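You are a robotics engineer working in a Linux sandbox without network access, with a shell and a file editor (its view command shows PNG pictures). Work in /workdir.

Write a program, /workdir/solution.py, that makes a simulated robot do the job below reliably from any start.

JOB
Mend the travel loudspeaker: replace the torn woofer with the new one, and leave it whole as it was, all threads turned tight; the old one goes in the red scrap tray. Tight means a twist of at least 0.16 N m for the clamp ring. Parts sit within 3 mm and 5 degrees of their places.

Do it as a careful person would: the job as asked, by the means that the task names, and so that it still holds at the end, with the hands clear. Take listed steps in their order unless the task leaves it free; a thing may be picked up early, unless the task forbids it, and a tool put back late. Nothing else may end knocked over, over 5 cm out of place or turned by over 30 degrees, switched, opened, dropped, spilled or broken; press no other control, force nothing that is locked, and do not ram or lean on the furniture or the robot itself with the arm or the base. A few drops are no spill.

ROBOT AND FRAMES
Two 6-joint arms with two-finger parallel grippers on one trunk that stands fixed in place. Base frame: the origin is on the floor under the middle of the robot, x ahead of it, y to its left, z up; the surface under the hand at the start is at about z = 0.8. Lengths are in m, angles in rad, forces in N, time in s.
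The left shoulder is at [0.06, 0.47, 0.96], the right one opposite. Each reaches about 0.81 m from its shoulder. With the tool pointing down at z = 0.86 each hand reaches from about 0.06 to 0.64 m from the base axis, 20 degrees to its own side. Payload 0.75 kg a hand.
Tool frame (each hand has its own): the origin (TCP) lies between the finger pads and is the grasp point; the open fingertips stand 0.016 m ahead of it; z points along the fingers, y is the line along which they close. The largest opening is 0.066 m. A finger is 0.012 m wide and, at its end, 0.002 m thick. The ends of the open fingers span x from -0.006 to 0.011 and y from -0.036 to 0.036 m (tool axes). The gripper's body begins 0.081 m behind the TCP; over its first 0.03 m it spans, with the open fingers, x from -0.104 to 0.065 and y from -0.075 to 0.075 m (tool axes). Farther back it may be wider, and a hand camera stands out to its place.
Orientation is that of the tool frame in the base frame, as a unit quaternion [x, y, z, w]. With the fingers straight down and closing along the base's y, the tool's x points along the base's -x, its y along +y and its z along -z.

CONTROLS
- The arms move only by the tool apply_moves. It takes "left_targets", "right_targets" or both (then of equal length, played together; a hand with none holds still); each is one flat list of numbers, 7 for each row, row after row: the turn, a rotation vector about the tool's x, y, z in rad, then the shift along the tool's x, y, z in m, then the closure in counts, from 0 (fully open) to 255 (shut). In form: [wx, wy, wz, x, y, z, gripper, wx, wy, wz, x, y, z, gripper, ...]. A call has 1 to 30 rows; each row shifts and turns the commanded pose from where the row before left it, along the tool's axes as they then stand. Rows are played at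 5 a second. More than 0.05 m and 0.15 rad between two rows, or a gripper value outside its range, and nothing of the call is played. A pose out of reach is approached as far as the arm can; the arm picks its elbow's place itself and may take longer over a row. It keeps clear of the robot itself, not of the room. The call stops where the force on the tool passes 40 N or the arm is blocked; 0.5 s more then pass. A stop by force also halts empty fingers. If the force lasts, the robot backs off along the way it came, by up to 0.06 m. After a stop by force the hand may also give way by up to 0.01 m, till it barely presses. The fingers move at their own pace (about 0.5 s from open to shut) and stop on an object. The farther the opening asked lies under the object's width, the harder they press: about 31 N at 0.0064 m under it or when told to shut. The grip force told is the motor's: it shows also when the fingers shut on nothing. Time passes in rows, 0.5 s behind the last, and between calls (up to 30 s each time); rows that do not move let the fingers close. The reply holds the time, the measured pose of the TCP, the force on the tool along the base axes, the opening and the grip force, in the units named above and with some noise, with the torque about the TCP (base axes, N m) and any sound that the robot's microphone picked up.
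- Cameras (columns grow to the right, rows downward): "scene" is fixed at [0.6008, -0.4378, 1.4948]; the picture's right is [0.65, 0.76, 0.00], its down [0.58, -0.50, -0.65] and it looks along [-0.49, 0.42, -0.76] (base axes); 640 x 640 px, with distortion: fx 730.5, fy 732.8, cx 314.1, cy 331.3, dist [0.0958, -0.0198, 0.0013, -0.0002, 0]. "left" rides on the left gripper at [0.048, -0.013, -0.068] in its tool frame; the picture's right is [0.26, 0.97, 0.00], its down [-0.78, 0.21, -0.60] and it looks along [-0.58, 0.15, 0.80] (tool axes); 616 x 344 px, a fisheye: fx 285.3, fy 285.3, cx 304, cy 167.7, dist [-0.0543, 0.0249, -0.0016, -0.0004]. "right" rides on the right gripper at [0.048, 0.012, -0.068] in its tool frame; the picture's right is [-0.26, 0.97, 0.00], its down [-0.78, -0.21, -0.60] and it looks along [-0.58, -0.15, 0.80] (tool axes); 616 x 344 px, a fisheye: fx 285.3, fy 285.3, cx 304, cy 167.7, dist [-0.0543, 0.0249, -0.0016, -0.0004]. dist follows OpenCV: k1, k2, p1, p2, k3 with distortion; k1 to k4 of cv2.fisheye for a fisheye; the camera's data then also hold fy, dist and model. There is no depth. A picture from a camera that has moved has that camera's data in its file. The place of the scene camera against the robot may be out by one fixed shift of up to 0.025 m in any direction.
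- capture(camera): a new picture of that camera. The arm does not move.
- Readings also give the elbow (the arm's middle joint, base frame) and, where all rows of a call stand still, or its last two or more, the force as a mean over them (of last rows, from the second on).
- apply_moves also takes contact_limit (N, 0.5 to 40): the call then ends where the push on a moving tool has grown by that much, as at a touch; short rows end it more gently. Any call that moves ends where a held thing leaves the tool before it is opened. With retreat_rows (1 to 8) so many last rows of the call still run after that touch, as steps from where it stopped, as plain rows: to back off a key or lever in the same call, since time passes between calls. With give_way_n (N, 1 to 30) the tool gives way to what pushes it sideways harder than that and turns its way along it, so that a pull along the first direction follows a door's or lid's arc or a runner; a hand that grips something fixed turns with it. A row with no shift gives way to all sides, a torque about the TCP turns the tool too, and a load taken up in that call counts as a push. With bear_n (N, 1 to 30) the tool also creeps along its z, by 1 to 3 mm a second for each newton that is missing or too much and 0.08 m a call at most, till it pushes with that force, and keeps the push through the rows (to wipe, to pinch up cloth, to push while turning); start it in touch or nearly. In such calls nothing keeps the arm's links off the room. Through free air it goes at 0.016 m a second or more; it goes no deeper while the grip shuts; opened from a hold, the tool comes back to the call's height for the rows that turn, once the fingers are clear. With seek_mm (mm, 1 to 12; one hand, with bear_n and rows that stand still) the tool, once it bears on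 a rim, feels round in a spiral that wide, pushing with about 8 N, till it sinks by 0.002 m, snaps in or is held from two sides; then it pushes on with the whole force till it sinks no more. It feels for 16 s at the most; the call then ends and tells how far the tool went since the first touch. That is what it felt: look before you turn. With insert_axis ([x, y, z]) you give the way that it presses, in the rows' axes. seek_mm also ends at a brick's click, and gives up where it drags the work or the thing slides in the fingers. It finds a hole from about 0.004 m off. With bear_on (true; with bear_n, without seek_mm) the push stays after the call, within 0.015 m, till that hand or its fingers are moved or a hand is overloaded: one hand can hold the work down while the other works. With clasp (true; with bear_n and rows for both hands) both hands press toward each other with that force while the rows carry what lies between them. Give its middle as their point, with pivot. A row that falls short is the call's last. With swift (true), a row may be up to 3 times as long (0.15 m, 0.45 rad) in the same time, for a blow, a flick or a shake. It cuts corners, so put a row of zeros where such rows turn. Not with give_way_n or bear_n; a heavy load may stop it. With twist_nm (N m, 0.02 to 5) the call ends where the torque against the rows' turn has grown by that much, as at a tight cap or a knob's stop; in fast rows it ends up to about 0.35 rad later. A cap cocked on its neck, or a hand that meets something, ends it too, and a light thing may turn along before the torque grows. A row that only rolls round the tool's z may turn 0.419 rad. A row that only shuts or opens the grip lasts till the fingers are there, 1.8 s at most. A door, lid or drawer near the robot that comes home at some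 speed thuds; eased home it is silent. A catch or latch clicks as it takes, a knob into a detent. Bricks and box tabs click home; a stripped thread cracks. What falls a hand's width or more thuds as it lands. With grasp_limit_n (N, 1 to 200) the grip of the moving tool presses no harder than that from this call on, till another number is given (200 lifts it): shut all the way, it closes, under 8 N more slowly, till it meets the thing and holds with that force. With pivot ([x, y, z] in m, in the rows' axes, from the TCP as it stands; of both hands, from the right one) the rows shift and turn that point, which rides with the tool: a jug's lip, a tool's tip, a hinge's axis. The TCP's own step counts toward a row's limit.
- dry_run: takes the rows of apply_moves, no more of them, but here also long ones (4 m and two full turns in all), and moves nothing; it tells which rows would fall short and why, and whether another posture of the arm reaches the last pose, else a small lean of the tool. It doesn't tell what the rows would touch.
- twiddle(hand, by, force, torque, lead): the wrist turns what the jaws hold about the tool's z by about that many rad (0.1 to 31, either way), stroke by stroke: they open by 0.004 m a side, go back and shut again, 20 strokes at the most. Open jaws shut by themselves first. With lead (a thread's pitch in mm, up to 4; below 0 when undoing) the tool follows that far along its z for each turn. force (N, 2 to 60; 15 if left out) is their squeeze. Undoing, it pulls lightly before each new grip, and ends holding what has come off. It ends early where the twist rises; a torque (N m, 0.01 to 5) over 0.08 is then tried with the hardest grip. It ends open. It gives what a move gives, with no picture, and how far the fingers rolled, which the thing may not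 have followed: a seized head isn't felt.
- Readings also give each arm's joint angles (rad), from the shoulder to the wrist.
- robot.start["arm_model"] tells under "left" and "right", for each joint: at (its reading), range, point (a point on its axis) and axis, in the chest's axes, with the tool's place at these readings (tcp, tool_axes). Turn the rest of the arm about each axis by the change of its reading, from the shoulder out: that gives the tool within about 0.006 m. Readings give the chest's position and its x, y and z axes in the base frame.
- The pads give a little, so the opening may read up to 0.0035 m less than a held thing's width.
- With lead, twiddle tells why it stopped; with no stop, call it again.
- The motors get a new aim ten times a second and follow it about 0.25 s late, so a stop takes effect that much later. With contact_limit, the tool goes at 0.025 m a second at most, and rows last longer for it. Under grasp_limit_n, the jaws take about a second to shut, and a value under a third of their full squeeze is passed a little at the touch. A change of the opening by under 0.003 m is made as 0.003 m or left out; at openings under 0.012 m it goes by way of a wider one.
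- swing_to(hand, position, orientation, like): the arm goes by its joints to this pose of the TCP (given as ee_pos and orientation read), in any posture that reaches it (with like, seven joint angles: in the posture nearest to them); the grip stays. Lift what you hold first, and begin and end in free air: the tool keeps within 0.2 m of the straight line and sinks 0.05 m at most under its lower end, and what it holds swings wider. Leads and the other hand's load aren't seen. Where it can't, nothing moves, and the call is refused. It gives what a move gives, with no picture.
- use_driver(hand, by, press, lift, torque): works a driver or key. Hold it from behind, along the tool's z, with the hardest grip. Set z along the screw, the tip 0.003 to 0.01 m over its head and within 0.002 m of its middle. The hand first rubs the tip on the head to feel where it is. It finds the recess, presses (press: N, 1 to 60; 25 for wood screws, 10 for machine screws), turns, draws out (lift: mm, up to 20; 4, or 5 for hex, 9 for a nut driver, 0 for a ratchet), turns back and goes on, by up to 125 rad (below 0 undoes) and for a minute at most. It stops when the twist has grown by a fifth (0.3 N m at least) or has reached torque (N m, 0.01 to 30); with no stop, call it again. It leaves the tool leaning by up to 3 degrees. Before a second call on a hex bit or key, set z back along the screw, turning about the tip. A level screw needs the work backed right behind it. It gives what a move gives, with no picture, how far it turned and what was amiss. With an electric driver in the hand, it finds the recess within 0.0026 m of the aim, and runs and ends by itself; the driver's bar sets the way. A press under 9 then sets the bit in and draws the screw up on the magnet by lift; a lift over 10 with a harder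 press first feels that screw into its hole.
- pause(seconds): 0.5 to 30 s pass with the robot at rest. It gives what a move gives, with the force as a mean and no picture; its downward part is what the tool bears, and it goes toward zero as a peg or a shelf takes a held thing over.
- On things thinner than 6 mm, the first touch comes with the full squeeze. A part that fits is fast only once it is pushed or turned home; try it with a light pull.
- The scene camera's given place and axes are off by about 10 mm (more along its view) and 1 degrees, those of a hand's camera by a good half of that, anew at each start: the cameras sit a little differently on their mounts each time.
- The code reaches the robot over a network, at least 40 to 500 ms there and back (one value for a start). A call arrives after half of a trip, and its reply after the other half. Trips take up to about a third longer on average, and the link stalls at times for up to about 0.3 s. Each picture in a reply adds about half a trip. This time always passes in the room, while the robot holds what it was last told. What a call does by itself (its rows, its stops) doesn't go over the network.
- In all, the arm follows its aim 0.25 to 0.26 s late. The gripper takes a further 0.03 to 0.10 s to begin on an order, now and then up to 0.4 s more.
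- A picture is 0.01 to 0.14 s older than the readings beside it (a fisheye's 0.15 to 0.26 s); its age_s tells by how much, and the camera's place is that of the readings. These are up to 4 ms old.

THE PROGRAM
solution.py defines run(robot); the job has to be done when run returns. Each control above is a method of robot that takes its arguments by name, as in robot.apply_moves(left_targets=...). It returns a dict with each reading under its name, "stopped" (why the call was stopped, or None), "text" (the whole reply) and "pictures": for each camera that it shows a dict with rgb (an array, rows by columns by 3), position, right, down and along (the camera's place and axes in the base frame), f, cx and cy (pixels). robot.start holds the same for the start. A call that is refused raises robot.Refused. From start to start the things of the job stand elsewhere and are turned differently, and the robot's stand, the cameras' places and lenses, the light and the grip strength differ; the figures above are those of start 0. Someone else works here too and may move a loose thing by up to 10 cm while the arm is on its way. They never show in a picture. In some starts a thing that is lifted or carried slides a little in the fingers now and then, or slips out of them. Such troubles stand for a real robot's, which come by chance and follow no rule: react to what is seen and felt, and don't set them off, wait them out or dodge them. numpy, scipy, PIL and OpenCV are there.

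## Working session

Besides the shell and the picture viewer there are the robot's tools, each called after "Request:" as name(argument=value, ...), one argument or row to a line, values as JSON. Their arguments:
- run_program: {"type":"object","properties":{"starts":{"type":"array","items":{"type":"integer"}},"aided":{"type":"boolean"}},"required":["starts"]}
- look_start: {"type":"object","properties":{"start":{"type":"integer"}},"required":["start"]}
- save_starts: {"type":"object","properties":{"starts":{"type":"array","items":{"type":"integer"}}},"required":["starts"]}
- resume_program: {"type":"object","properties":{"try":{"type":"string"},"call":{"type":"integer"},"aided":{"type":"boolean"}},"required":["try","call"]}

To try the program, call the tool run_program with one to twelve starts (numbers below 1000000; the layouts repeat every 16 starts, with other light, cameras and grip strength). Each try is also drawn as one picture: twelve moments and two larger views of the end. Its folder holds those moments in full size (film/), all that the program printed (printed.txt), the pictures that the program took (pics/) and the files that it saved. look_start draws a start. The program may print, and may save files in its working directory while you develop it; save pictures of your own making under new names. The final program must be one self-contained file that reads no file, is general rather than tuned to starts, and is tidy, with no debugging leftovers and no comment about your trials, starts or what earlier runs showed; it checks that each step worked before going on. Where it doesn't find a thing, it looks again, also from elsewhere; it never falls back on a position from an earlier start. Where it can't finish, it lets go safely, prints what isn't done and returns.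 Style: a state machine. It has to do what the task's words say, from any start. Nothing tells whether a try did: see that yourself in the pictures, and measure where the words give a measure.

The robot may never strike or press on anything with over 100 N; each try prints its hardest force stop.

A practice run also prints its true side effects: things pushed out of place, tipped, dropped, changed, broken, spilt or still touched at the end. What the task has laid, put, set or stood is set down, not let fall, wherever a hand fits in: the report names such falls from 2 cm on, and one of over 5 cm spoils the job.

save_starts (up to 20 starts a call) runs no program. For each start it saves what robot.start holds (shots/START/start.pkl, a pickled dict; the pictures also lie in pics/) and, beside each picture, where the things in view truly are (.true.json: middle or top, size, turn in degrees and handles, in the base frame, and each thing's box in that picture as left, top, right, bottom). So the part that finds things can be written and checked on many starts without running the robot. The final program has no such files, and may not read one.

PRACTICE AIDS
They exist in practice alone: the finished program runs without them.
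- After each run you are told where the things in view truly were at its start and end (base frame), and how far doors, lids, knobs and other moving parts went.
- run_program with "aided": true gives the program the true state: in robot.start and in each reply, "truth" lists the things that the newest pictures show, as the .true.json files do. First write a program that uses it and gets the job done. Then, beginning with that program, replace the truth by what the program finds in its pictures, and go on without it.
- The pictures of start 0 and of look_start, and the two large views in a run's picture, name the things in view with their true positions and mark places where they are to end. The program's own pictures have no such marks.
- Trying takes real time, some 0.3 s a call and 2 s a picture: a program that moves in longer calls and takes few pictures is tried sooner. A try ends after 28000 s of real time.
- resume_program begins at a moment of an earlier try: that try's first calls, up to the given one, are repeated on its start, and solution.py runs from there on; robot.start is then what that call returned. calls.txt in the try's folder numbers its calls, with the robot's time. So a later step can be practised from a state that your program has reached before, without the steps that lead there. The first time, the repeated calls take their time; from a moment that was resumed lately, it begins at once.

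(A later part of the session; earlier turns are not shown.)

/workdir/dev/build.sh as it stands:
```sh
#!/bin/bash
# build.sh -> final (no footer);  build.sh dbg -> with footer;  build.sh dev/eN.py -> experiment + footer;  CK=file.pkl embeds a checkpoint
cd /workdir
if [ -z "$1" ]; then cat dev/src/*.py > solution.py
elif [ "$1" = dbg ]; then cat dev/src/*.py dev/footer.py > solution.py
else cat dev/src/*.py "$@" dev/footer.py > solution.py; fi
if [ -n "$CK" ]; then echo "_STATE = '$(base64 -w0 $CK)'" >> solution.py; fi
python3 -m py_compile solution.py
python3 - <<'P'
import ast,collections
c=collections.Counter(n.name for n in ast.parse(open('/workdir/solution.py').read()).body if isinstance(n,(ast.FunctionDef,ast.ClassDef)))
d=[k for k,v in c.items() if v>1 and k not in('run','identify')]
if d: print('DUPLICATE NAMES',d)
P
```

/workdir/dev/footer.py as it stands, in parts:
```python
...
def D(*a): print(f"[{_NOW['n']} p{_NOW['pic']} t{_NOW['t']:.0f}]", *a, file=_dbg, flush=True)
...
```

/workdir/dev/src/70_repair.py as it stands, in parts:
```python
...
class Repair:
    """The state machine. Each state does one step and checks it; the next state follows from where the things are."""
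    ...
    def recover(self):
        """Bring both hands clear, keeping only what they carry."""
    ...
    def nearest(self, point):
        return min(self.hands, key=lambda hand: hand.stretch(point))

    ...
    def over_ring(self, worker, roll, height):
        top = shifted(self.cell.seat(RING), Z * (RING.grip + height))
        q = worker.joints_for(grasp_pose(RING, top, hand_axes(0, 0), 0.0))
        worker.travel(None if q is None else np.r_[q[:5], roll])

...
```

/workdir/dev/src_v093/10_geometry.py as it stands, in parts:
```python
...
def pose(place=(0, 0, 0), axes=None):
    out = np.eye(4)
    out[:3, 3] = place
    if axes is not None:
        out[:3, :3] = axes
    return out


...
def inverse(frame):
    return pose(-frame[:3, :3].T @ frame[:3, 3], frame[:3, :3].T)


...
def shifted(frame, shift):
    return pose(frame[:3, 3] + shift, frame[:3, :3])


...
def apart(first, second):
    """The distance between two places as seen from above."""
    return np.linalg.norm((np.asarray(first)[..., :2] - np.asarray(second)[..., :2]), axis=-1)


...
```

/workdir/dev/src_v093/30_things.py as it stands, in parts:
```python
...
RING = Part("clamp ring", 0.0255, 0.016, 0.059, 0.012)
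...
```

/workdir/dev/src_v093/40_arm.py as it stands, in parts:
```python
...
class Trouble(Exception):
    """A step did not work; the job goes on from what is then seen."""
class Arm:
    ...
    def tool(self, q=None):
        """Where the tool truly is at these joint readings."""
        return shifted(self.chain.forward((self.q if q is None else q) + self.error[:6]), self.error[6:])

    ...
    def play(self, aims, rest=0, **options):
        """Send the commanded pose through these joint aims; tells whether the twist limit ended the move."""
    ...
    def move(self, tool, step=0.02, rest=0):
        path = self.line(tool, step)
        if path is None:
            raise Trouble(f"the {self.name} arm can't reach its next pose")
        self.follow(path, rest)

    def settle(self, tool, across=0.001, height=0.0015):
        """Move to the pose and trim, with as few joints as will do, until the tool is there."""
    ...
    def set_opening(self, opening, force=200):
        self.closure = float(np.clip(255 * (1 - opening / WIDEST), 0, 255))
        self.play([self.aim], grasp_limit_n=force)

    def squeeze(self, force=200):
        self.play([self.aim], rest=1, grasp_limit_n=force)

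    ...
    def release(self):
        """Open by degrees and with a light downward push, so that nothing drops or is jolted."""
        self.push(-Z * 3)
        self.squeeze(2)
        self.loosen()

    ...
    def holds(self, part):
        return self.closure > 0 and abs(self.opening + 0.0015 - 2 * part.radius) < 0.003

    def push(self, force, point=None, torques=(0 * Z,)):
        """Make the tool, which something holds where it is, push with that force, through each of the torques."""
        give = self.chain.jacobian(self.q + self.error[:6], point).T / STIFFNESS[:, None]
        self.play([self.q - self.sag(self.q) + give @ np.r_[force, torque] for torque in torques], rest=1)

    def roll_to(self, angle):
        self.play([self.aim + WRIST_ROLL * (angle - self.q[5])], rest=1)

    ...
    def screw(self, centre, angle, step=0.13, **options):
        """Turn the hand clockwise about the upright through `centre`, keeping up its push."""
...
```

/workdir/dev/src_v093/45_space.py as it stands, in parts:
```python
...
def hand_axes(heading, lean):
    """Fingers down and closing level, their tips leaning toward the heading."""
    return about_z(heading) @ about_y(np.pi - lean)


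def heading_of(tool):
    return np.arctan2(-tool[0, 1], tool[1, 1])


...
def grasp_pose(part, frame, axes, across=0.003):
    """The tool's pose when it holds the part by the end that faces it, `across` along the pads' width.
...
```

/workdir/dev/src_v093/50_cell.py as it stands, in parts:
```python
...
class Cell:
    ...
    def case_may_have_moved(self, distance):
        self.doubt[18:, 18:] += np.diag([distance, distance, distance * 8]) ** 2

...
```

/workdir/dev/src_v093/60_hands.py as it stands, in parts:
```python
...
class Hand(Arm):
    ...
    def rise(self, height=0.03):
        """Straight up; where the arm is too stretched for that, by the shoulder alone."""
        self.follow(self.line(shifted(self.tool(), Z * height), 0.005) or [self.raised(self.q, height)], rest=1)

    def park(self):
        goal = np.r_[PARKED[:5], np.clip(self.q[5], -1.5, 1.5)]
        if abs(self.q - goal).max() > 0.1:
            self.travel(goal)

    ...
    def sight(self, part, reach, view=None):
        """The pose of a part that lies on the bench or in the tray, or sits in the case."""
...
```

```bash
cd /workdir; cat > dev/e50.py <<'P'


# ---- experiment: regrip cycles on the loose ring
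class _Done(BaseException): pass
def _cycle(self, w, roll, off, limit):
    if w.holds(RING):
        D('REL'); w.release(); D('RELEND')
        w.rise(RING.grip + 0.01); w.roll_to(roll); self.cell.case_may_have_moved(0.003)
    else:
        w.other.park(); self.over_ring(w, roll, 0.025)
    for _ in range(3):
        ring = w.sight(RING, 0.03)
        grasp = grasp_pose(RING, ring, hand_axes(heading_of(w.tool()), 0), 0.001)
        if apart(grasp[:3, 3], w.tool()[:3, 3]) < 0.008:
            g = grasp @ pose(np.array([0, off, 0]))
            w.move(shifted(g, Z * (RING.grip + 0.006)), rest=1); w.settle(g)
            D('CLOSE', off, limit, (inverse(grasp) @ w.tool())[:3, 3] * 1e3)
            w.set_opening(0.0, force=limit)
            for _ in range(3):
                if w.opening > 0.053: w.play([w.aim], rest=2, grasp_limit_n=limit)
            w.squeeze(); D('CLOSEEND')
            if not w.holds(RING): raise Trouble('not closed')
            w.push(-Z * 10)
            return ring
        self.over_ring(w, roll, 0.015)
    raise Trouble('moved')
def _tighten(self):
    rng = np.random.default_rng(); w = self.nearest(self.cell.case[:3, 3]); bad = 0
    for level in range(3):
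        for k in range(14):
            try:
                ring = _cycle(self, w, -2.5 + rng.uniform(-0.25, 0.25), rng.choice([0, 0, -0.003, 0.003]), int(rng.choice([1, 4])))
                if k == 13 and level < 2: w.screw(ring[:3, 3], 5.0, twist_nm=0.12)
            except Trouble as t:
                D('TROUBLE', t); bad += 1; self.recover()
                if bad > 3: raise _Done()
    raise _Done()
Repair.tighten = _tighten
_rr = Repair.run
def _rr2(self):
    try: _rr(self)
    except _Done: self.recover()
Repair.run = _rr2
P
dev/build.sh dev/e50.py
```

```text
(no output)
```

Request:
run_program(
  starts=[75,94,115,66,68,74,76,77,80,82,84,90],
  aided=true,
)

```text
start 75: the program ran to its end; ended at 1611 s after 889 calls; force stops 0; side effects: none; picture: runs/096_start75/film.png
truly, at the start (base frame, m): travel loudspeaker middle [0.324, 0.084, 0.824], turned -91.0 degrees; new woofer middle [0.441, 0.09, 0.812], turned 146.0 degrees; clamp ring middle [0.324, 0.115, 0.851], turned -91.0 degrees; round grille middle [0.324, 0.115, 0.852], turned -91.0 degrees; torn woofer middle [0.324, 0.115, 0.843], turned -91.0 degrees; red scrap tray top [0.34, 0.24, 0.804], turned -87.0 degrees; scrap tray middle [0.34, 0.24, 0.812], turned -87.0 degrees; bottom cover middle [0.651, 0.0, 0.802], turned -88.0 degrees; index card middle [0.59, 0.265, 0.801], turned 0.0 degrees; fault note middle [0.66, 0.12, 0.802], turned -82.0 degrees; screw tray middle [0.6, -0.305, 0.804], turned -90.0 degrees
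truly, at the end (base frame, m): travel loudspeaker middle [0.329, 0.096, 0.824], turned -98.0 degrees; new woofer middle [0.333, 0.127, 0.843], turned 167.0 degrees; clamp ring middle [0.333, 0.127, 0.853], turned 156.0 degrees; round grille middle [0.413, 0.153, 0.81], turned -90.0 degrees; torn woofer middle [0.341, 0.238, 0.816], turned -56.0 degrees; red scrap tray top [0.34, 0.24, 0.804], turned -87.0 degrees; scrap tray middle [0.34, 0.24, 0.812], turned -87.0 degrees; index card middle [0.59, 0.265, 0.801], turned 0.0 degrees; fault note middle [0.66, 0.12, 0.802], turned -82.0 degrees; bottom cover middle [0.651, 0.0, 0.802], turned -88.0 degrees; rubber stamp middle [0.695, 0.235, 0.833], turned -90.0 degrees; screw tray middle [0.6, -0.305, 0.804], turned -90.0 degrees; laptop middle [0.663, -0.6, 0.813], turned -90.0 degrees; battery link middle [0.624, -0.339, 0.804], turned -82.0 degrees; board screw middle [0.614, -0.278, 0.805], turned -50.0 degrees; laptop lid middle [0.661, -0.6, 0.802], turned to -0.0 degrees (shut 0.0, open 125.0)
truly, parts that move: laptop lid turns from 0 (shut) to 125 (open) degrees: -0 at the start, -0 to -0 on the way, -0 at the end; glue drying box power key slides from 0 (shut) to 2 (open) mm: -0 at the start, -0 to -0 on the way, -0 at the end

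start 94: the program ran to its end; ended at 1302 s after 972 calls; force stops 0; side effects: none; picture: runs/096_start94/film.png
truly, at the start (base frame, m): travel loudspeaker middle [0.432, 0.021, 0.824], turned -139.0 degrees; new woofer middle [0.494, -0.107, 0.812], turned -63.0 degrees; clamp ring middle [0.456, 0.042, 0.851], turned -139.0 degrees; round grille middle [0.456, 0.042, 0.852], turned -139.0 degrees; torn woofer middle [0.456, 0.042, 0.843], turned -139.0 degrees; red scrap tray top [0.39, 0.24, 0.804], turned -87.0 degrees; scrap tray middle [0.39, 0.24, 0.812], turned -87.0 degrees; index card middle [0.64, 0.265, 0.801], turned 0.0 degrees; fault note middle [0.71, 0.12, 0.802], turned -82.0 degrees; rubber stamp middle [0.745, 0.235, 0.833], turned -90.0 degrees; bottom cover middle [0.701, 0.0, 0.802], turned -88.0 degrees
truly, at the end (base frame, m): travel loudspeaker middle [0.425, 0.047, 0.824], turned -139.0 degrees; new woofer middle [0.448, 0.067, 0.843], turned -44.0 degrees; clamp ring middle [0.448, 0.067, 0.853], turned 107.0 degrees; round grille middle [0.372, 0.118, 0.81], turned -121.0 degrees; torn woofer middle [0.392, 0.239, 0.816], turned -30.0 degrees; red scrap tray top [0.39, 0.24, 0.804], turned -87.0 degrees; scrap tray middle [0.39, 0.24, 0.812], turned -87.0 degrees; bottom cover middle [0.701, 0.0, 0.802], turned -88.0 degrees; fault note middle [0.71, 0.12, 0.802], turned -82.0 degrees; index card middle [0.64, 0.265, 0.801], turned 0.0 degrees; screw tray middle [0.65, -0.305, 0.804], turned -90.0 degrees; battery link middle [0.674, -0.339, 0.804], turned -82.0 degrees; laptop middle [0.713, -0.6, 0.813], turned -90.0 degrees
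truly, parts that move: glue drying box power key slides from 0 (shut) to 2 (open) mm: -0 at the start, -0 to -0 on the way, -0 at the end
put the new woofer in: the new woofer has moved

start 115: the program ran to its end; ended at 1175 s after 883 calls; force stops 0; side effects: none; picture: runs/096_start115/film.png
truly, at the start (base frame, m): travel loudspeaker middle [0.392, 0.09, 0.824], turned -43.0 degrees; new woofer middle [0.422, -0.028, 0.812], turned -83.0 degrees; clamp ring middle [0.369, 0.111, 0.851], turned -43.0 degrees; round grille middle [0.369, 0.111, 0.852], turned -43.0 degrees; torn woofer middle [0.369, 0.111, 0.843], turned -43.0 degrees; red scrap tray top [0.34, 0.24, 0.804], turned -87.0 degrees; scrap tray middle [0.34, 0.24, 0.812], turned -87.0 degrees; index card middle [0.59, 0.265, 0.801], turned 0.0 degrees; bottom cover middle [0.651, 0.0, 0.802], turned -88.0 degrees; screw tray middle [0.6, -0.305, 0.804], turned -90.0 degrees; fault note middle [0.66, 0.12, 0.802], turned -82.0 degrees; rubber stamp middle [0.695, 0.235, 0.833], turned -90.0 degrees
truly, at the end (base frame, m): travel loudspeaker middle [0.385, 0.09, 0.824], turned -40.0 degrees; new woofer middle [0.361, 0.11, 0.843], turned 30.0 degrees; clamp ring middle [0.361, 0.11, 0.853], turned -118.0 degrees; round grille middle [0.453, 0.165, 0.81], turned -32.0 degrees; torn woofer middle [0.342, 0.239, 0.816], turned -31.0 degrees; red scrap tray top [0.34, 0.24, 0.804], turned -87.0 degrees; scrap tray middle [0.34, 0.24, 0.812], turned -87.0 degrees; index card middle [0.59, 0.265, 0.801], turned 0.0 degrees; bottom cover middle [0.651, 0.0, 0.802], turned -88.0 degrees; screw tray middle [0.6, -0.305, 0.804], turned -90.0 degrees; battery link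 middle [0.624, -0.339, 0.804], turned -82.0 degrees; laptop middle [0.663, -0.6, 0.813], turned -90.0 degrees; board screw middle [0.614, -0.278, 0.805], turned -50.0 degrees; board screw middle [0.63, -0.282, 0.805], turned 30.0 degrees; board screw middle [0.614, -0.259, 0.805], turned -90.0 degrees; laptop lid middle [0.661, -0.6, 0.802], turned to -0.0 degrees (shut 0.0, open 125.0)
truly, parts that move: laptop lid turns from 0 (shut) to 125 (open) degrees: -0 at the start, -0 to -0 on the way, -0 at the end; glue drying box power key slides from 0 (shut) to 2 (open) mm: -0 at the start, -0 to -0 on the way, -0 at the end

start 66: the program ran to its end; ended at 440 s after 267 calls; force stops 0; side effects: none; picture: runs/096_start66/film.png
truly, at the start (base frame, m): travel loudspeaker middle [0.403, -0.09, 0.824], turned -89.0 degrees; new woofer middle [0.324, -0.035, 0.812], turned -145.0 degrees; clamp ring middle [0.403, -0.059, 0.851], turned -89.0 degrees; round grille middle [0.403, -0.059, 0.852], turned -89.0 degrees; torn woofer middle [0.403, -0.059, 0.843], turned -89.0 degrees; red scrap tray top [0.32, 0.127, 0.804], turned 135.0 degrees; scrap tray middle [0.32, 0.127, 0.812], turned 135.0 degrees; index card middle [0.59, 0.215, 0.801], turned 0.0 degrees
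truly, at the end (base frame, m): travel loudspeaker middle [0.403, -0.09, 0.824], turned -89.0 degrees; new woofer middle [0.403, -0.058, 0.843], turned -145.0 degrees; clamp ring middle [0.402, -0.059, 0.856], turned 46.0 degrees; round grille middle [0.385, 0.034, 0.81], turned 180.0 degrees; torn woofer middle [0.32, 0.124, 0.816], turned 30.0 degrees; red scrap tray top [0.32, 0.127, 0.804], turned 135.0 degrees; scrap tray middle [0.32, 0.127, 0.812], turned 135.0 degrees; bottom cover middle [0.651, -0.05, 0.802], turned -88.0 degrees; index card middle [0.59, 0.215, 0.801], turned 0.0 degrees; screw tray middle [0.6, -0.355, 0.804], turned -90.0 degrees; rubber stamp middle [0.695, 0.185, 0.833], turned -90.0 degrees
truly, parts that move: laptop lid turns from 0 (shut) to 125 (open) degrees: -0 at the start, -0 to -0 on the way, -0 at the end; glue drying box power key slides from 0 (shut) to 2 (open) mm: -0 at the start, -0 to -0 on the way, -0 at the end

start 68: the program ran to its end; ended at 1359 s after 957 calls; force stops 0; side effects: none; picture: runs/096_start68/film.png
truly, at the start (base frame, m): travel loudspeaker middle [0.527, 0.093, 0.824], turned -115.0 degrees; new woofer middle [0.39, -0.08, 0.812], turned -119.0 degrees; clamp ring middle [0.54, 0.121, 0.851], turned -115.0 degrees; round grille middle [0.54, 0.121, 0.852], turned -115.0 degrees; torn woofer middle [0.54, 0.121, 0.843], turned -115.0 degrees; red scrap tray top [0.44, 0.24, 0.804], turned -87.0 degrees; scrap tray middle [0.44, 0.24, 0.812], turned -87.0 degrees
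truly, at the end (base frame, m): travel loudspeaker middle [0.495, 0.117, 0.824], turned -131.0 degrees; new woofer middle [0.515, 0.14, 0.843], turned -82.0 degrees; clamp ring middle [0.515, 0.14, 0.853], turned 111.0 degrees; round grille middle [0.421, 0.137, 0.81], turned -120.0 degrees; torn woofer middle [0.442, 0.237, 0.816], turned -89.0 degrees; red scrap tray top [0.443, 0.238, 0.804], turned -87.0 degrees; scrap tray middle [0.443, 0.238, 0.812], turned -87.0 degrees; index card middle [0.69, 0.265, 0.801], turned 0.0 degrees; bottom cover middle [0.751, 0.0, 0.802], turned -88.0 degrees
truly, parts that move: glue drying box power key slides from 0 (shut) to 2 (open) mm: -0 at the start, -0 to -0 on the way, -0 at the end

start 74: the program ran to its end; ended at 1295 s after 752 calls; force stops 0; side effects: ts case on the floor; ts woofer on the floor; ts ring on the floor; picture: runs/096_start74/film.png
truly, at the start (base frame, m): travel loudspeaker middle [0.297, -0.164, 0.824], turned -97.0 degrees; new woofer middle [0.456, -0.228, 0.812], turned 34.0 degrees; clamp ring middle [0.3, -0.133, 0.851], turned -97.0 degrees; round grille middle [0.3, -0.133, 0.852], turned -97.0 degrees; torn woofer middle [0.3, -0.133, 0.843], turned -97.0 degrees; red scrap tray top [0.427, -0.083, 0.804], turned 130.0 degrees; scrap tray middle [0.427, -0.083, 0.812], turned 130.0 degrees; index card middle [0.59, 0.065, 0.801], turned 0.0 degrees; fault note middle [0.66, -0.08, 0.802], turned -82.0 degrees; screw tray middle [0.6, -0.505, 0.804], turned -90.0 degrees
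truly, at the end (base frame, m): travel loudspeaker middle [0.355, -0.275, 0.031], turned -113.0 degrees; clamp ring middle [0.34, -0.235, 0.031], turned 67.0 degrees; round grille middle [0.299, -0.001, 0.81], turned 0.0 degrees; torn woofer middle [0.429, -0.082, 0.816], turned -89.0 degrees; red scrap tray top [0.427, -0.083, 0.804], turned 130.0 degrees; scrap tray middle [0.427, -0.083, 0.812], turned 130.0 degrees; index card middle [0.59, 0.065, 0.801], turned 0.0 degrees; bottom cover middle [0.651, -0.2, 0.802], turned -88.0 degrees; fault note middle [0.66, -0.08, 0.802], turned -82.0 degrees; rubber stamp middle [0.695, 0.035, 0.833], turned -90.0 degrees
truly, parts that move: glue drying box power key slides from 0 (shut) to 2 (open) mm: -0 at the start, -0 to -0 on the way, -0 at the end
put the new woofer in: the new woofer stands elsewhere than planned for

start 76: the program ran to its end; ended at 1165 s after 902 calls; force stops 0; side effects: none; picture: runs/096_start76/film.png
truly, at the start (base frame, m): travel loudspeaker middle [0.349, -0.016, 0.824], turned -83.0 degrees; new woofer middle [0.248, 0.019, 0.812], turned 157.0 degrees; clamp ring middle [0.345, 0.015, 0.851], turned -83.0 degrees; round grille middle [0.345, 0.015, 0.852], turned -83.0 degrees; torn woofer middle [0.345, 0.015, 0.843], turned -83.0 degrees; red scrap tray top [0.34, 0.14, 0.804], turned -87.0 degrees; scrap tray middle [0.34, 0.14, 0.812], turned -87.0 degrees; index card middle [0.59, 0.165, 0.801], turned 0.0 degrees
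truly, at the end (base frame, m): travel loudspeaker middle [0.352, -0.006, 0.824], turned -84.0 degrees; new woofer middle [0.349, 0.025, 0.843], turned 149.0 degrees; clamp ring middle [0.349, 0.025, 0.853], turned -163.0 degrees; round grille middle [0.463, 0.131, 0.81], turned 1.0 degrees; torn woofer middle [0.343, 0.139, 0.816], turned -60.0 degrees; red scrap tray top [0.341, 0.139, 0.804], turned -87.0 degrees; scrap tray middle [0.341, 0.139, 0.812], turned -87.0 degrees; index card middle [0.59, 0.165, 0.801], turned 0.0 degrees; bottom cover middle [0.651, -0.1, 0.802], turned -88.0 degrees; screw tray middle [0.6, -0.405, 0.804], turned -90.0 degrees; battery link middle [0.624, -0.439, 0.804], turned -82.0 degrees; rubber stamp middle [0.695, 0.135, 0.833], turned -90.0 degrees; board screw middle [0.614, -0.359, 0.805], turned -90.0 degrees; board screw middle [0.63, -0.363, 0.805], turned -10.0 degrees; right-channel speaker middle [0.702, -0.392, 0.805], turned -90.0 degrees; laptop middle [0.663, -0.7, 0.813], turned -90.0 degrees
truly, parts that move: glue drying box power key slides from 0 (shut) to 2 (open) mm: -0 at the start, -0 to -0 on the way, -0 at the end

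start 77: the program ran to its end; ended at 1441 s after 1023 calls; force stops 0; side effects: none; picture: runs/096_start77/film.png
truly, at the start (base frame, m): travel loudspeaker middle [0.495, -0.091, 0.824], turned -46.0 degrees; new woofer middle [0.378, -0.041, 0.812], turned 29.0 degrees; clamp ring middle [0.474, -0.068, 0.851], turned -46.0 degrees; round grille middle [0.474, -0.068, 0.852], turned -46.0 degrees; torn woofer middle [0.474, -0.068, 0.843], turned -46.0 degrees; red scrap tray top [0.475, 0.15, 0.804], turned 71.0 degrees; scrap tray middle [0.475, 0.15, 0.812], turned 71.0 degrees; index card middle [0.69, 0.215, 0.801], turned 0.0 degrees
truly, at the end (base frame, m): travel loudspeaker middle [0.473, -0.102, 0.824], turned -45.0 degrees; new woofer middle [0.451, -0.08, 0.843], turned 35.0 degrees; clamp ring middle [0.451, -0.08, 0.853], turned -140.0 degrees; round grille middle [0.424, 0.05, 0.81], turned 0.0 degrees; torn woofer middle [0.476, 0.15, 0.816], turned 35.0 degrees; red scrap tray top [0.476, 0.149, 0.804], turned 71.0 degrees; scrap tray middle [0.476, 0.149, 0.812], turned 71.0 degrees; bottom cover middle [0.751, -0.05, 0.802], turned -88.0 degrees; fault note middle [0.76, 0.07, 0.802], turned -82.0 degrees; screw tray middle [0.7, -0.355, 0.804], turned -90.0 degrees; index card middle [0.69, 0.215, 0.801], turned 0.0 degrees; rubber stamp middle [0.795, 0.185, 0.833], turned -90.0 degrees; right-channel speaker middle [0.802, -0.342, 0.805], turned -90.0 degrees

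start 80: the program ran to its end; ended at 1299 s after 899 calls; force stops 0; side effects: none; picture: runs/096_start80/film.png
truly, at the start (base frame, m): travel loudspeaker middle [0.365, -0.234, 0.824], turned -85.0 degrees; new woofer middle [0.265, -0.139, 0.812], turned -158.0 degrees; clamp ring middle [0.362, -0.203, 0.851], turned -85.0 degrees; round grille middle [0.362, -0.203, 0.852], turned -85.0 degrees; torn woofer middle [0.362, -0.203, 0.843], turned -85.0 degrees; red scrap tray top [0.319, 0.005, 0.804], turned -20.0 degrees; scrap tray middle [0.319, 0.005, 0.812], turned -20.0 degrees; screw tray middle [0.55, -0.455, 0.804], turned -90.0 degrees; index card middle [0.54, 0.115, 0.801], turned 0.0 degrees; battery link middle [0.574, -0.489, 0.804], turned -82.0 degrees; fault note middle [0.61, -0.03, 0.802], turned -82.0 degrees; right-channel speaker middle [0.652, -0.442, 0.805], turned -90.0 degrees; bottom cover middle [0.601, -0.15, 0.802], turned -88.0 degrees; rubber stamp middle [0.645, 0.085, 0.833], turned -90.0 degrees
truly, at the end (base frame, m): travel loudspeaker middle [0.243, -0.241, 0.824], turned -1.0 degrees; new woofer middle [0.212, -0.24, 0.843], turned -31.0 degrees; clamp ring middle [0.212, -0.241, 0.855], turned 141.0 degrees; round grille middle [0.435, 0.007, 0.81], turned -150.0 degrees; torn woofer middle [0.321, 0.007, 0.816], turned -60.0 degrees; red scrap tray top [0.319, 0.006, 0.804], turned -20.0 degrees; scrap tray middle [0.319, 0.006, 0.812], turned -20.0 degrees; bottom cover middle [0.601, -0.15, 0.802], turned -88.0 degrees; screw tray middle [0.55, -0.455, 0.804], turned -90.0 degrees; battery link middle [0.574, -0.489, 0.804], turned -82.0 degrees
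truly, parts that move: glue drying box power key slides from 0 (shut) to 2 (open) mm: -0 at the start, -0 to -0 on the way, -0 at the end

start 82: the program ran to its end; ended at 1283 s after 918 calls; force stops 0; side effects: none; picture: runs/096_start82/film.png
truly, at the start (base frame, m): travel loudspeaker middle [0.403, -0.09, 0.824], turned -89.0 degrees; new woofer middle [0.324, -0.035, 0.812], turned -145.0 degrees; clamp ring middle [0.403, -0.059, 0.851], turned -89.0 degrees; round grille middle [0.403, -0.059, 0.852], turned -89.0 degrees; torn woofer middle [0.403, -0.059, 0.843], turned -89.0 degrees; red scrap tray top [0.32, 0.127, 0.804], turned 135.0 degrees; scrap tray middle [0.32, 0.127, 0.812], turned 135.0 degrees; index card middle [0.59, 0.215, 0.801], turned 0.0 degrees; fault note middle [0.66, 0.07, 0.802], turned -82.0 degrees; bottom cover middle [0.651, -0.05, 0.802], turned -88.0 degrees; screw tray middle [0.6, -0.355, 0.804], turned -90.0 degrees; rubber stamp middle [0.695, 0.185, 0.833], turned -90.0 degrees; battery link middle [0.624, -0.389, 0.804], turned -82.0 degrees
truly, at the end (base frame, m): travel loudspeaker middle [0.401, -0.082, 0.824], turned -85.0 degrees; new woofer middle [0.398, -0.052, 0.843], turned -140.0 degrees; clamp ring middle [0.398, -0.052, 0.853], turned -142.0 degrees; round grille middle [0.367, 0.025, 0.81], turned -90.0 degrees; torn woofer middle [0.321, 0.127, 0.816], turned -150.0 degrees; red scrap tray top [0.32, 0.127, 0.804], turned 135.0 degrees; scrap tray middle [0.32, 0.127, 0.812], turned 135.0 degrees; bottom cover middle [0.651, -0.05, 0.802], turned -88.0 degrees; fault note middle [0.66, 0.07, 0.802], turned -82.0 degrees; index card middle [0.59, 0.215,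 0.801], turned 0.0 degrees; screw tray middle [0.6, -0.355, 0.804], turned -90.0 degrees; rubber stamp middle [0.695, 0.185, 0.833], turned -90.0 degrees; right-channel speaker middle [0.702, -0.342, 0.805], turned -90.0 degrees
truly, parts that move: laptop lid turns from 0 (shut) to 125 (open) degrees: -0 at the start, -0 to -0 on the way, -0 at the end; glue drying box power key slides from 0 (shut) to 2 (open) mm: -0 at the start, -0 to -0 on the way, -0 at the end

start 84: the program ran to its end; ended at 1369 s after 937 calls; force stops 0; side effects: none; picture: runs/096_start84/film.png
truly, at the start (base frame, m): travel loudspeaker middle [0.527, 0.093, 0.824], turned -115.0 degrees; new woofer middle [0.39, -0.08, 0.812], turned -119.0 degrees; clamp ring middle [0.54, 0.121, 0.851], turned -115.0 degrees; round grille middle [0.54, 0.121, 0.852], turned -115.0 degrees; torn woofer middle [0.54, 0.121, 0.843], turned -115.0 degrees; red scrap tray top [0.44, 0.24, 0.804], turned -87.0 degrees; scrap tray middle [0.44, 0.24, 0.812], turned -87.0 degrees
truly, at the end (base frame, m): travel loudspeaker middle [0.497, 0.11, 0.824], turned -116.0 degrees; new woofer middle [0.511, 0.138, 0.843], turned -112.0 degrees; clamp ring middle [0.51, 0.138, 0.853], turned 72.0 degrees; round grille middle [0.424, 0.138, 0.81], turned -120.0 degrees; torn woofer middle [0.443, 0.237, 0.816], turned -93.0 degrees; red scrap tray top [0.441, 0.239, 0.804], turned -87.0 degrees; scrap tray middle [0.441, 0.239, 0.812], turned -87.0 degrees; index card middle [0.69, 0.265, 0.801], turned 0.0 degrees; bottom cover middle [0.751, 0.0, 0.802], turned -88.0 degrees
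truly, parts that move: glue drying box power key slides from 0 (shut) to 2 (open) mm: -0 at the start, -0 to -0 on the way, -0 at the end

start 90: the program ran to its end; ended at 1355 s after 879 calls; force stops 0; side effects: none; picture: runs/096_start90/film.png
truly, at the start (base frame, m): travel loudspeaker middle [0.297, -0.164, 0.824], turned -97.0 degrees; new woofer middle [0.456, -0.228, 0.812], turned 34.0 degrees; clamp ring middle [0.3, -0.133, 0.851], turned -97.0 degrees; round grille middle [0.3, -0.133, 0.852], turned -97.0 degrees; torn woofer middle [0.3, -0.133, 0.843], turned -97.0 degrees; red scrap tray top [0.427, -0.083, 0.804], turned 130.0 degrees; scrap tray middle [0.427, -0.083, 0.812], turned 130.0 degrees
truly, at the end (base frame, m): travel loudspeaker middle [0.304, -0.173, 0.824], turned -91.0 degrees; new woofer middle [0.305, -0.142, 0.843], turned -8.0 degrees; clamp ring middle [0.305, -0.142, 0.853], turned 29.0 degrees; round grille middle [0.322, -0.014, 0.81], turned -60.0 degrees; torn woofer middle [0.428, -0.083, 0.816], turned -89.0 degrees; red scrap tray top [0.428, -0.082, 0.804], turned 130.0 degrees; scrap tray middle [0.428, -0.082, 0.812], turned 130.0 degrees; bottom cover middle [0.651, -0.2, 0.802], turned -88.0 degrees; index card middle [0.59, 0.065, 0.801], turned 0.0 degrees; fault note middle [0.66, -0.08, 0.802], turned -82.0 degrees; rubber stamp middle [0.695, 0.035, 0.833], turned -90.0 degrees
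truly, parts that move: glue drying box power key slides from 0 (shut) to 2 (open) mm: -0 at the start, -0 to -0 on the way, -0 at the end
```

```bash
cd /workdir; ls; ls runs | tail -5; cat dev/kicks.py; echo ------; cat dev/e50.py; echo -----; cat dev/build.sh
```

```text
__pycache__
dev
pics
runs
shots
solution.py
start0
096_start80
096_start82
096_start84
096_start90
096_start94
# kicks.py PATTERNS: every call in which the woofer under the ring spins against the case, by the kind of call
import pickle,glob,os,sys,numpy as np,collections
def T(r): return {t['name']:t for t in r.get('truth') or [] if 'centre' in t}
w=lambda a:(a+180)%360-180
c=lambda t,n:np.array(t[n]['centre'])*1e3
R,S='clamp ring','travel loudspeaker'; N=collections.Counter(); K=collections.defaultdict(list)
for d in sorted(sum([glob.glob('/workdir/runs/'+p+'*') for p in sys.argv[1:]],[])):
    if not os.path.exists(d+'/log.pkl'): continue
    LOG=[x for x in pickle.load(open(d+'/log.pkl','rb'))[0]]; W={}; lim={'left':200,'right':200}; F={}
    for i in range(1,len(LOG)):
        m,k,r=LOG[i]; t0,t1=T(LOG[i-1][2]),T(r)
        if m=='capture': continue
        arm=k.get('hand') or ('left' if 'left_targets' in k else 'right'); w0=W.get(arm,66); w1=W[arm]=r[arm+'_grip_width']*1e3
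        l0=lim[arm]; lim[arm]=k.get('grasp_limit_n',l0); f0=F.get(arm,np.zeros(3)); F[arm]=np.array(r[arm+'_force'])
        if not all(x in t0 and x in t1 for x in (R,S)) or not 850<c(t0,R)[2]<857: continue
        n=[x for x in ('new woofer','torn woofer') if x in t0 and x in t1 and np.linalg.norm((c(t0,x)-c(t0,R))[:2])<4]
        if not n or np.linalg.norm(np.array(r[arm+'_ee_pos'])*1e3-c(t0,R))>30: continue
        if 'round grille' in t0 and np.linalg.norm((c(t0,'round grille')-c(t0,R))[:2])<20: continue
        n=n[0]; rows=np.reshape(k.get(arm+'_targets',[0]*7),(-1,7)); roll=abs(rows[:,2].sum())
        kind=('open1' if w0<52<w1 else 'open2' if 52<w0<w1-3 else 'close' if w1<52<w0 else 'free' if w1>52 else 'squeeze' if lim[arm]>l0 else 'weaken' if lim[arm]<l0 else 'turn' if roll>.03 else 'push')
        if kind=='open1': kind+=('flat' if w0<49.6 else 'corner')+('soft' if l0<10 else 'hard')
        spin=w(t1[n]['yaw']-t0[n]['yaw']-t1[S]['yaw']+t0[S]['yaw']); moved=np.linalg.norm(c(t1,S)-c(t0,S))
        key=(n[:3],kind); N[key]+=1
        if abs(spin)>=3 and (kind!='turn' or c(t1,R)[2]>851.5) or moved>6 and kind!='turn': K[key].append(f"{os.path.basename(d).replace('_start','/')}@{i+1} z{c(t0,R)[2]-850:.0f} s{spin:.0f} m{moved:.0f} f{np.hypot(*f0[:2]):.0f}")
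for key in sorted(N): print(key,len(K[key]),'/',N[key],'; '.join(K[key][:14]))
------


# ---- experiment: regrip cycles on the loose ring
class _Done(BaseException): pass
def _cycle(self, w, roll, off, limit):
    if w.holds(RING):
        D('REL'); w.release(); D('RELEND')
        w.rise(RING.grip + 0.01); w.roll_to(roll); self.cell.case_may_have_moved(0.003)
    else:
        w.other.park(); self.over_ring(w, roll, 0.025)
    for _ in range(3):
        ring = w.sight(RING, 0.03)
        grasp = grasp_pose(RING, ring, hand_axes(heading_of(w.tool()), 0), 0.001)
        if apart(grasp[:3, 3], w.tool()[:3, 3]) < 0.008:
            g = grasp @ pose(np.array([0, off, 0]))
            w.move(shifted(g, Z * (RING.grip + 0.006)), rest=1); w.settle(g)
            D('CLOSE', off, limit, (inverse(grasp) @ w.tool())[:3, 3] * 1e3)
            w.set_opening(0.0, force=limit)
            for _ in range(3):
                if w.opening > 0.053: w.play([w.aim], rest=2, grasp_limit_n=limit)
            w.squeeze(); D('CLOSEEND')
            if not w.holds(RING): raise Trouble('not closed')
            w.push(-Z * 10)
            return ring
        self.over_ring(w, roll, 0.015)
    raise Trouble('moved')
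def _tighten(self):
    rng = np.random.default_rng(); w = self.nearest(self.cell.case[:3, 3]); bad = 0
    for level in range(3):
        for k in range(14):
            try:
                ring = _cycle(self, w, -2.5 + rng.uniform(-0.25, 0.25), rng.choice([0, 0, -0.003, 0.003]), int(rng.choice([1, 4])))
                if k == 13 and level < 2: w.screw(ring[:3, 3], 5.0, twist_nm=0.12)
            except Trouble as t:
                D('TROUBLE', t); bad += 1; self.recover()
                if bad > 3: raise _Done()
    raise _Done()
Repair.tighten = _tighten
_rr = Repair.run
def _rr2(self):
    try: _rr(self)
    except _Done: self.recover()
Repair.run = _rr2
-----
#!/bin/bash
# build.sh -> final (no footer);  build.sh dbg -> with footer;  build.sh dev/eN.py -> experiment + footer;  CK=file.pkl embeds a checkpoint
cd /workdir
if [ -z "$1" ]; then cat dev/src/*.py > solution.py
elif [ "$1" = dbg ]; then cat dev/src/*.py dev/footer.py > solution.py
else cat dev/src/*.py "$@" dev/footer.py > solution.py; fi
if [ -n "$CK" ]; then echo "_STATE = '$(base64 -w0 $CK)'" >> solution.py; fi
python3 -m py_compile solution.py
python3 - <<'P'
import ast,collections
c=collections.Counter(n.name for n in ast.parse(open('/workdir/solution.py').read()).body if isinstance(n,(ast.FunctionDef,ast.ClassDef)))
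d=[k for k,v in c.items() if v>1 and k not in('run','identify')]
if d: print('DUPLICATE NAMES',d)
P
```

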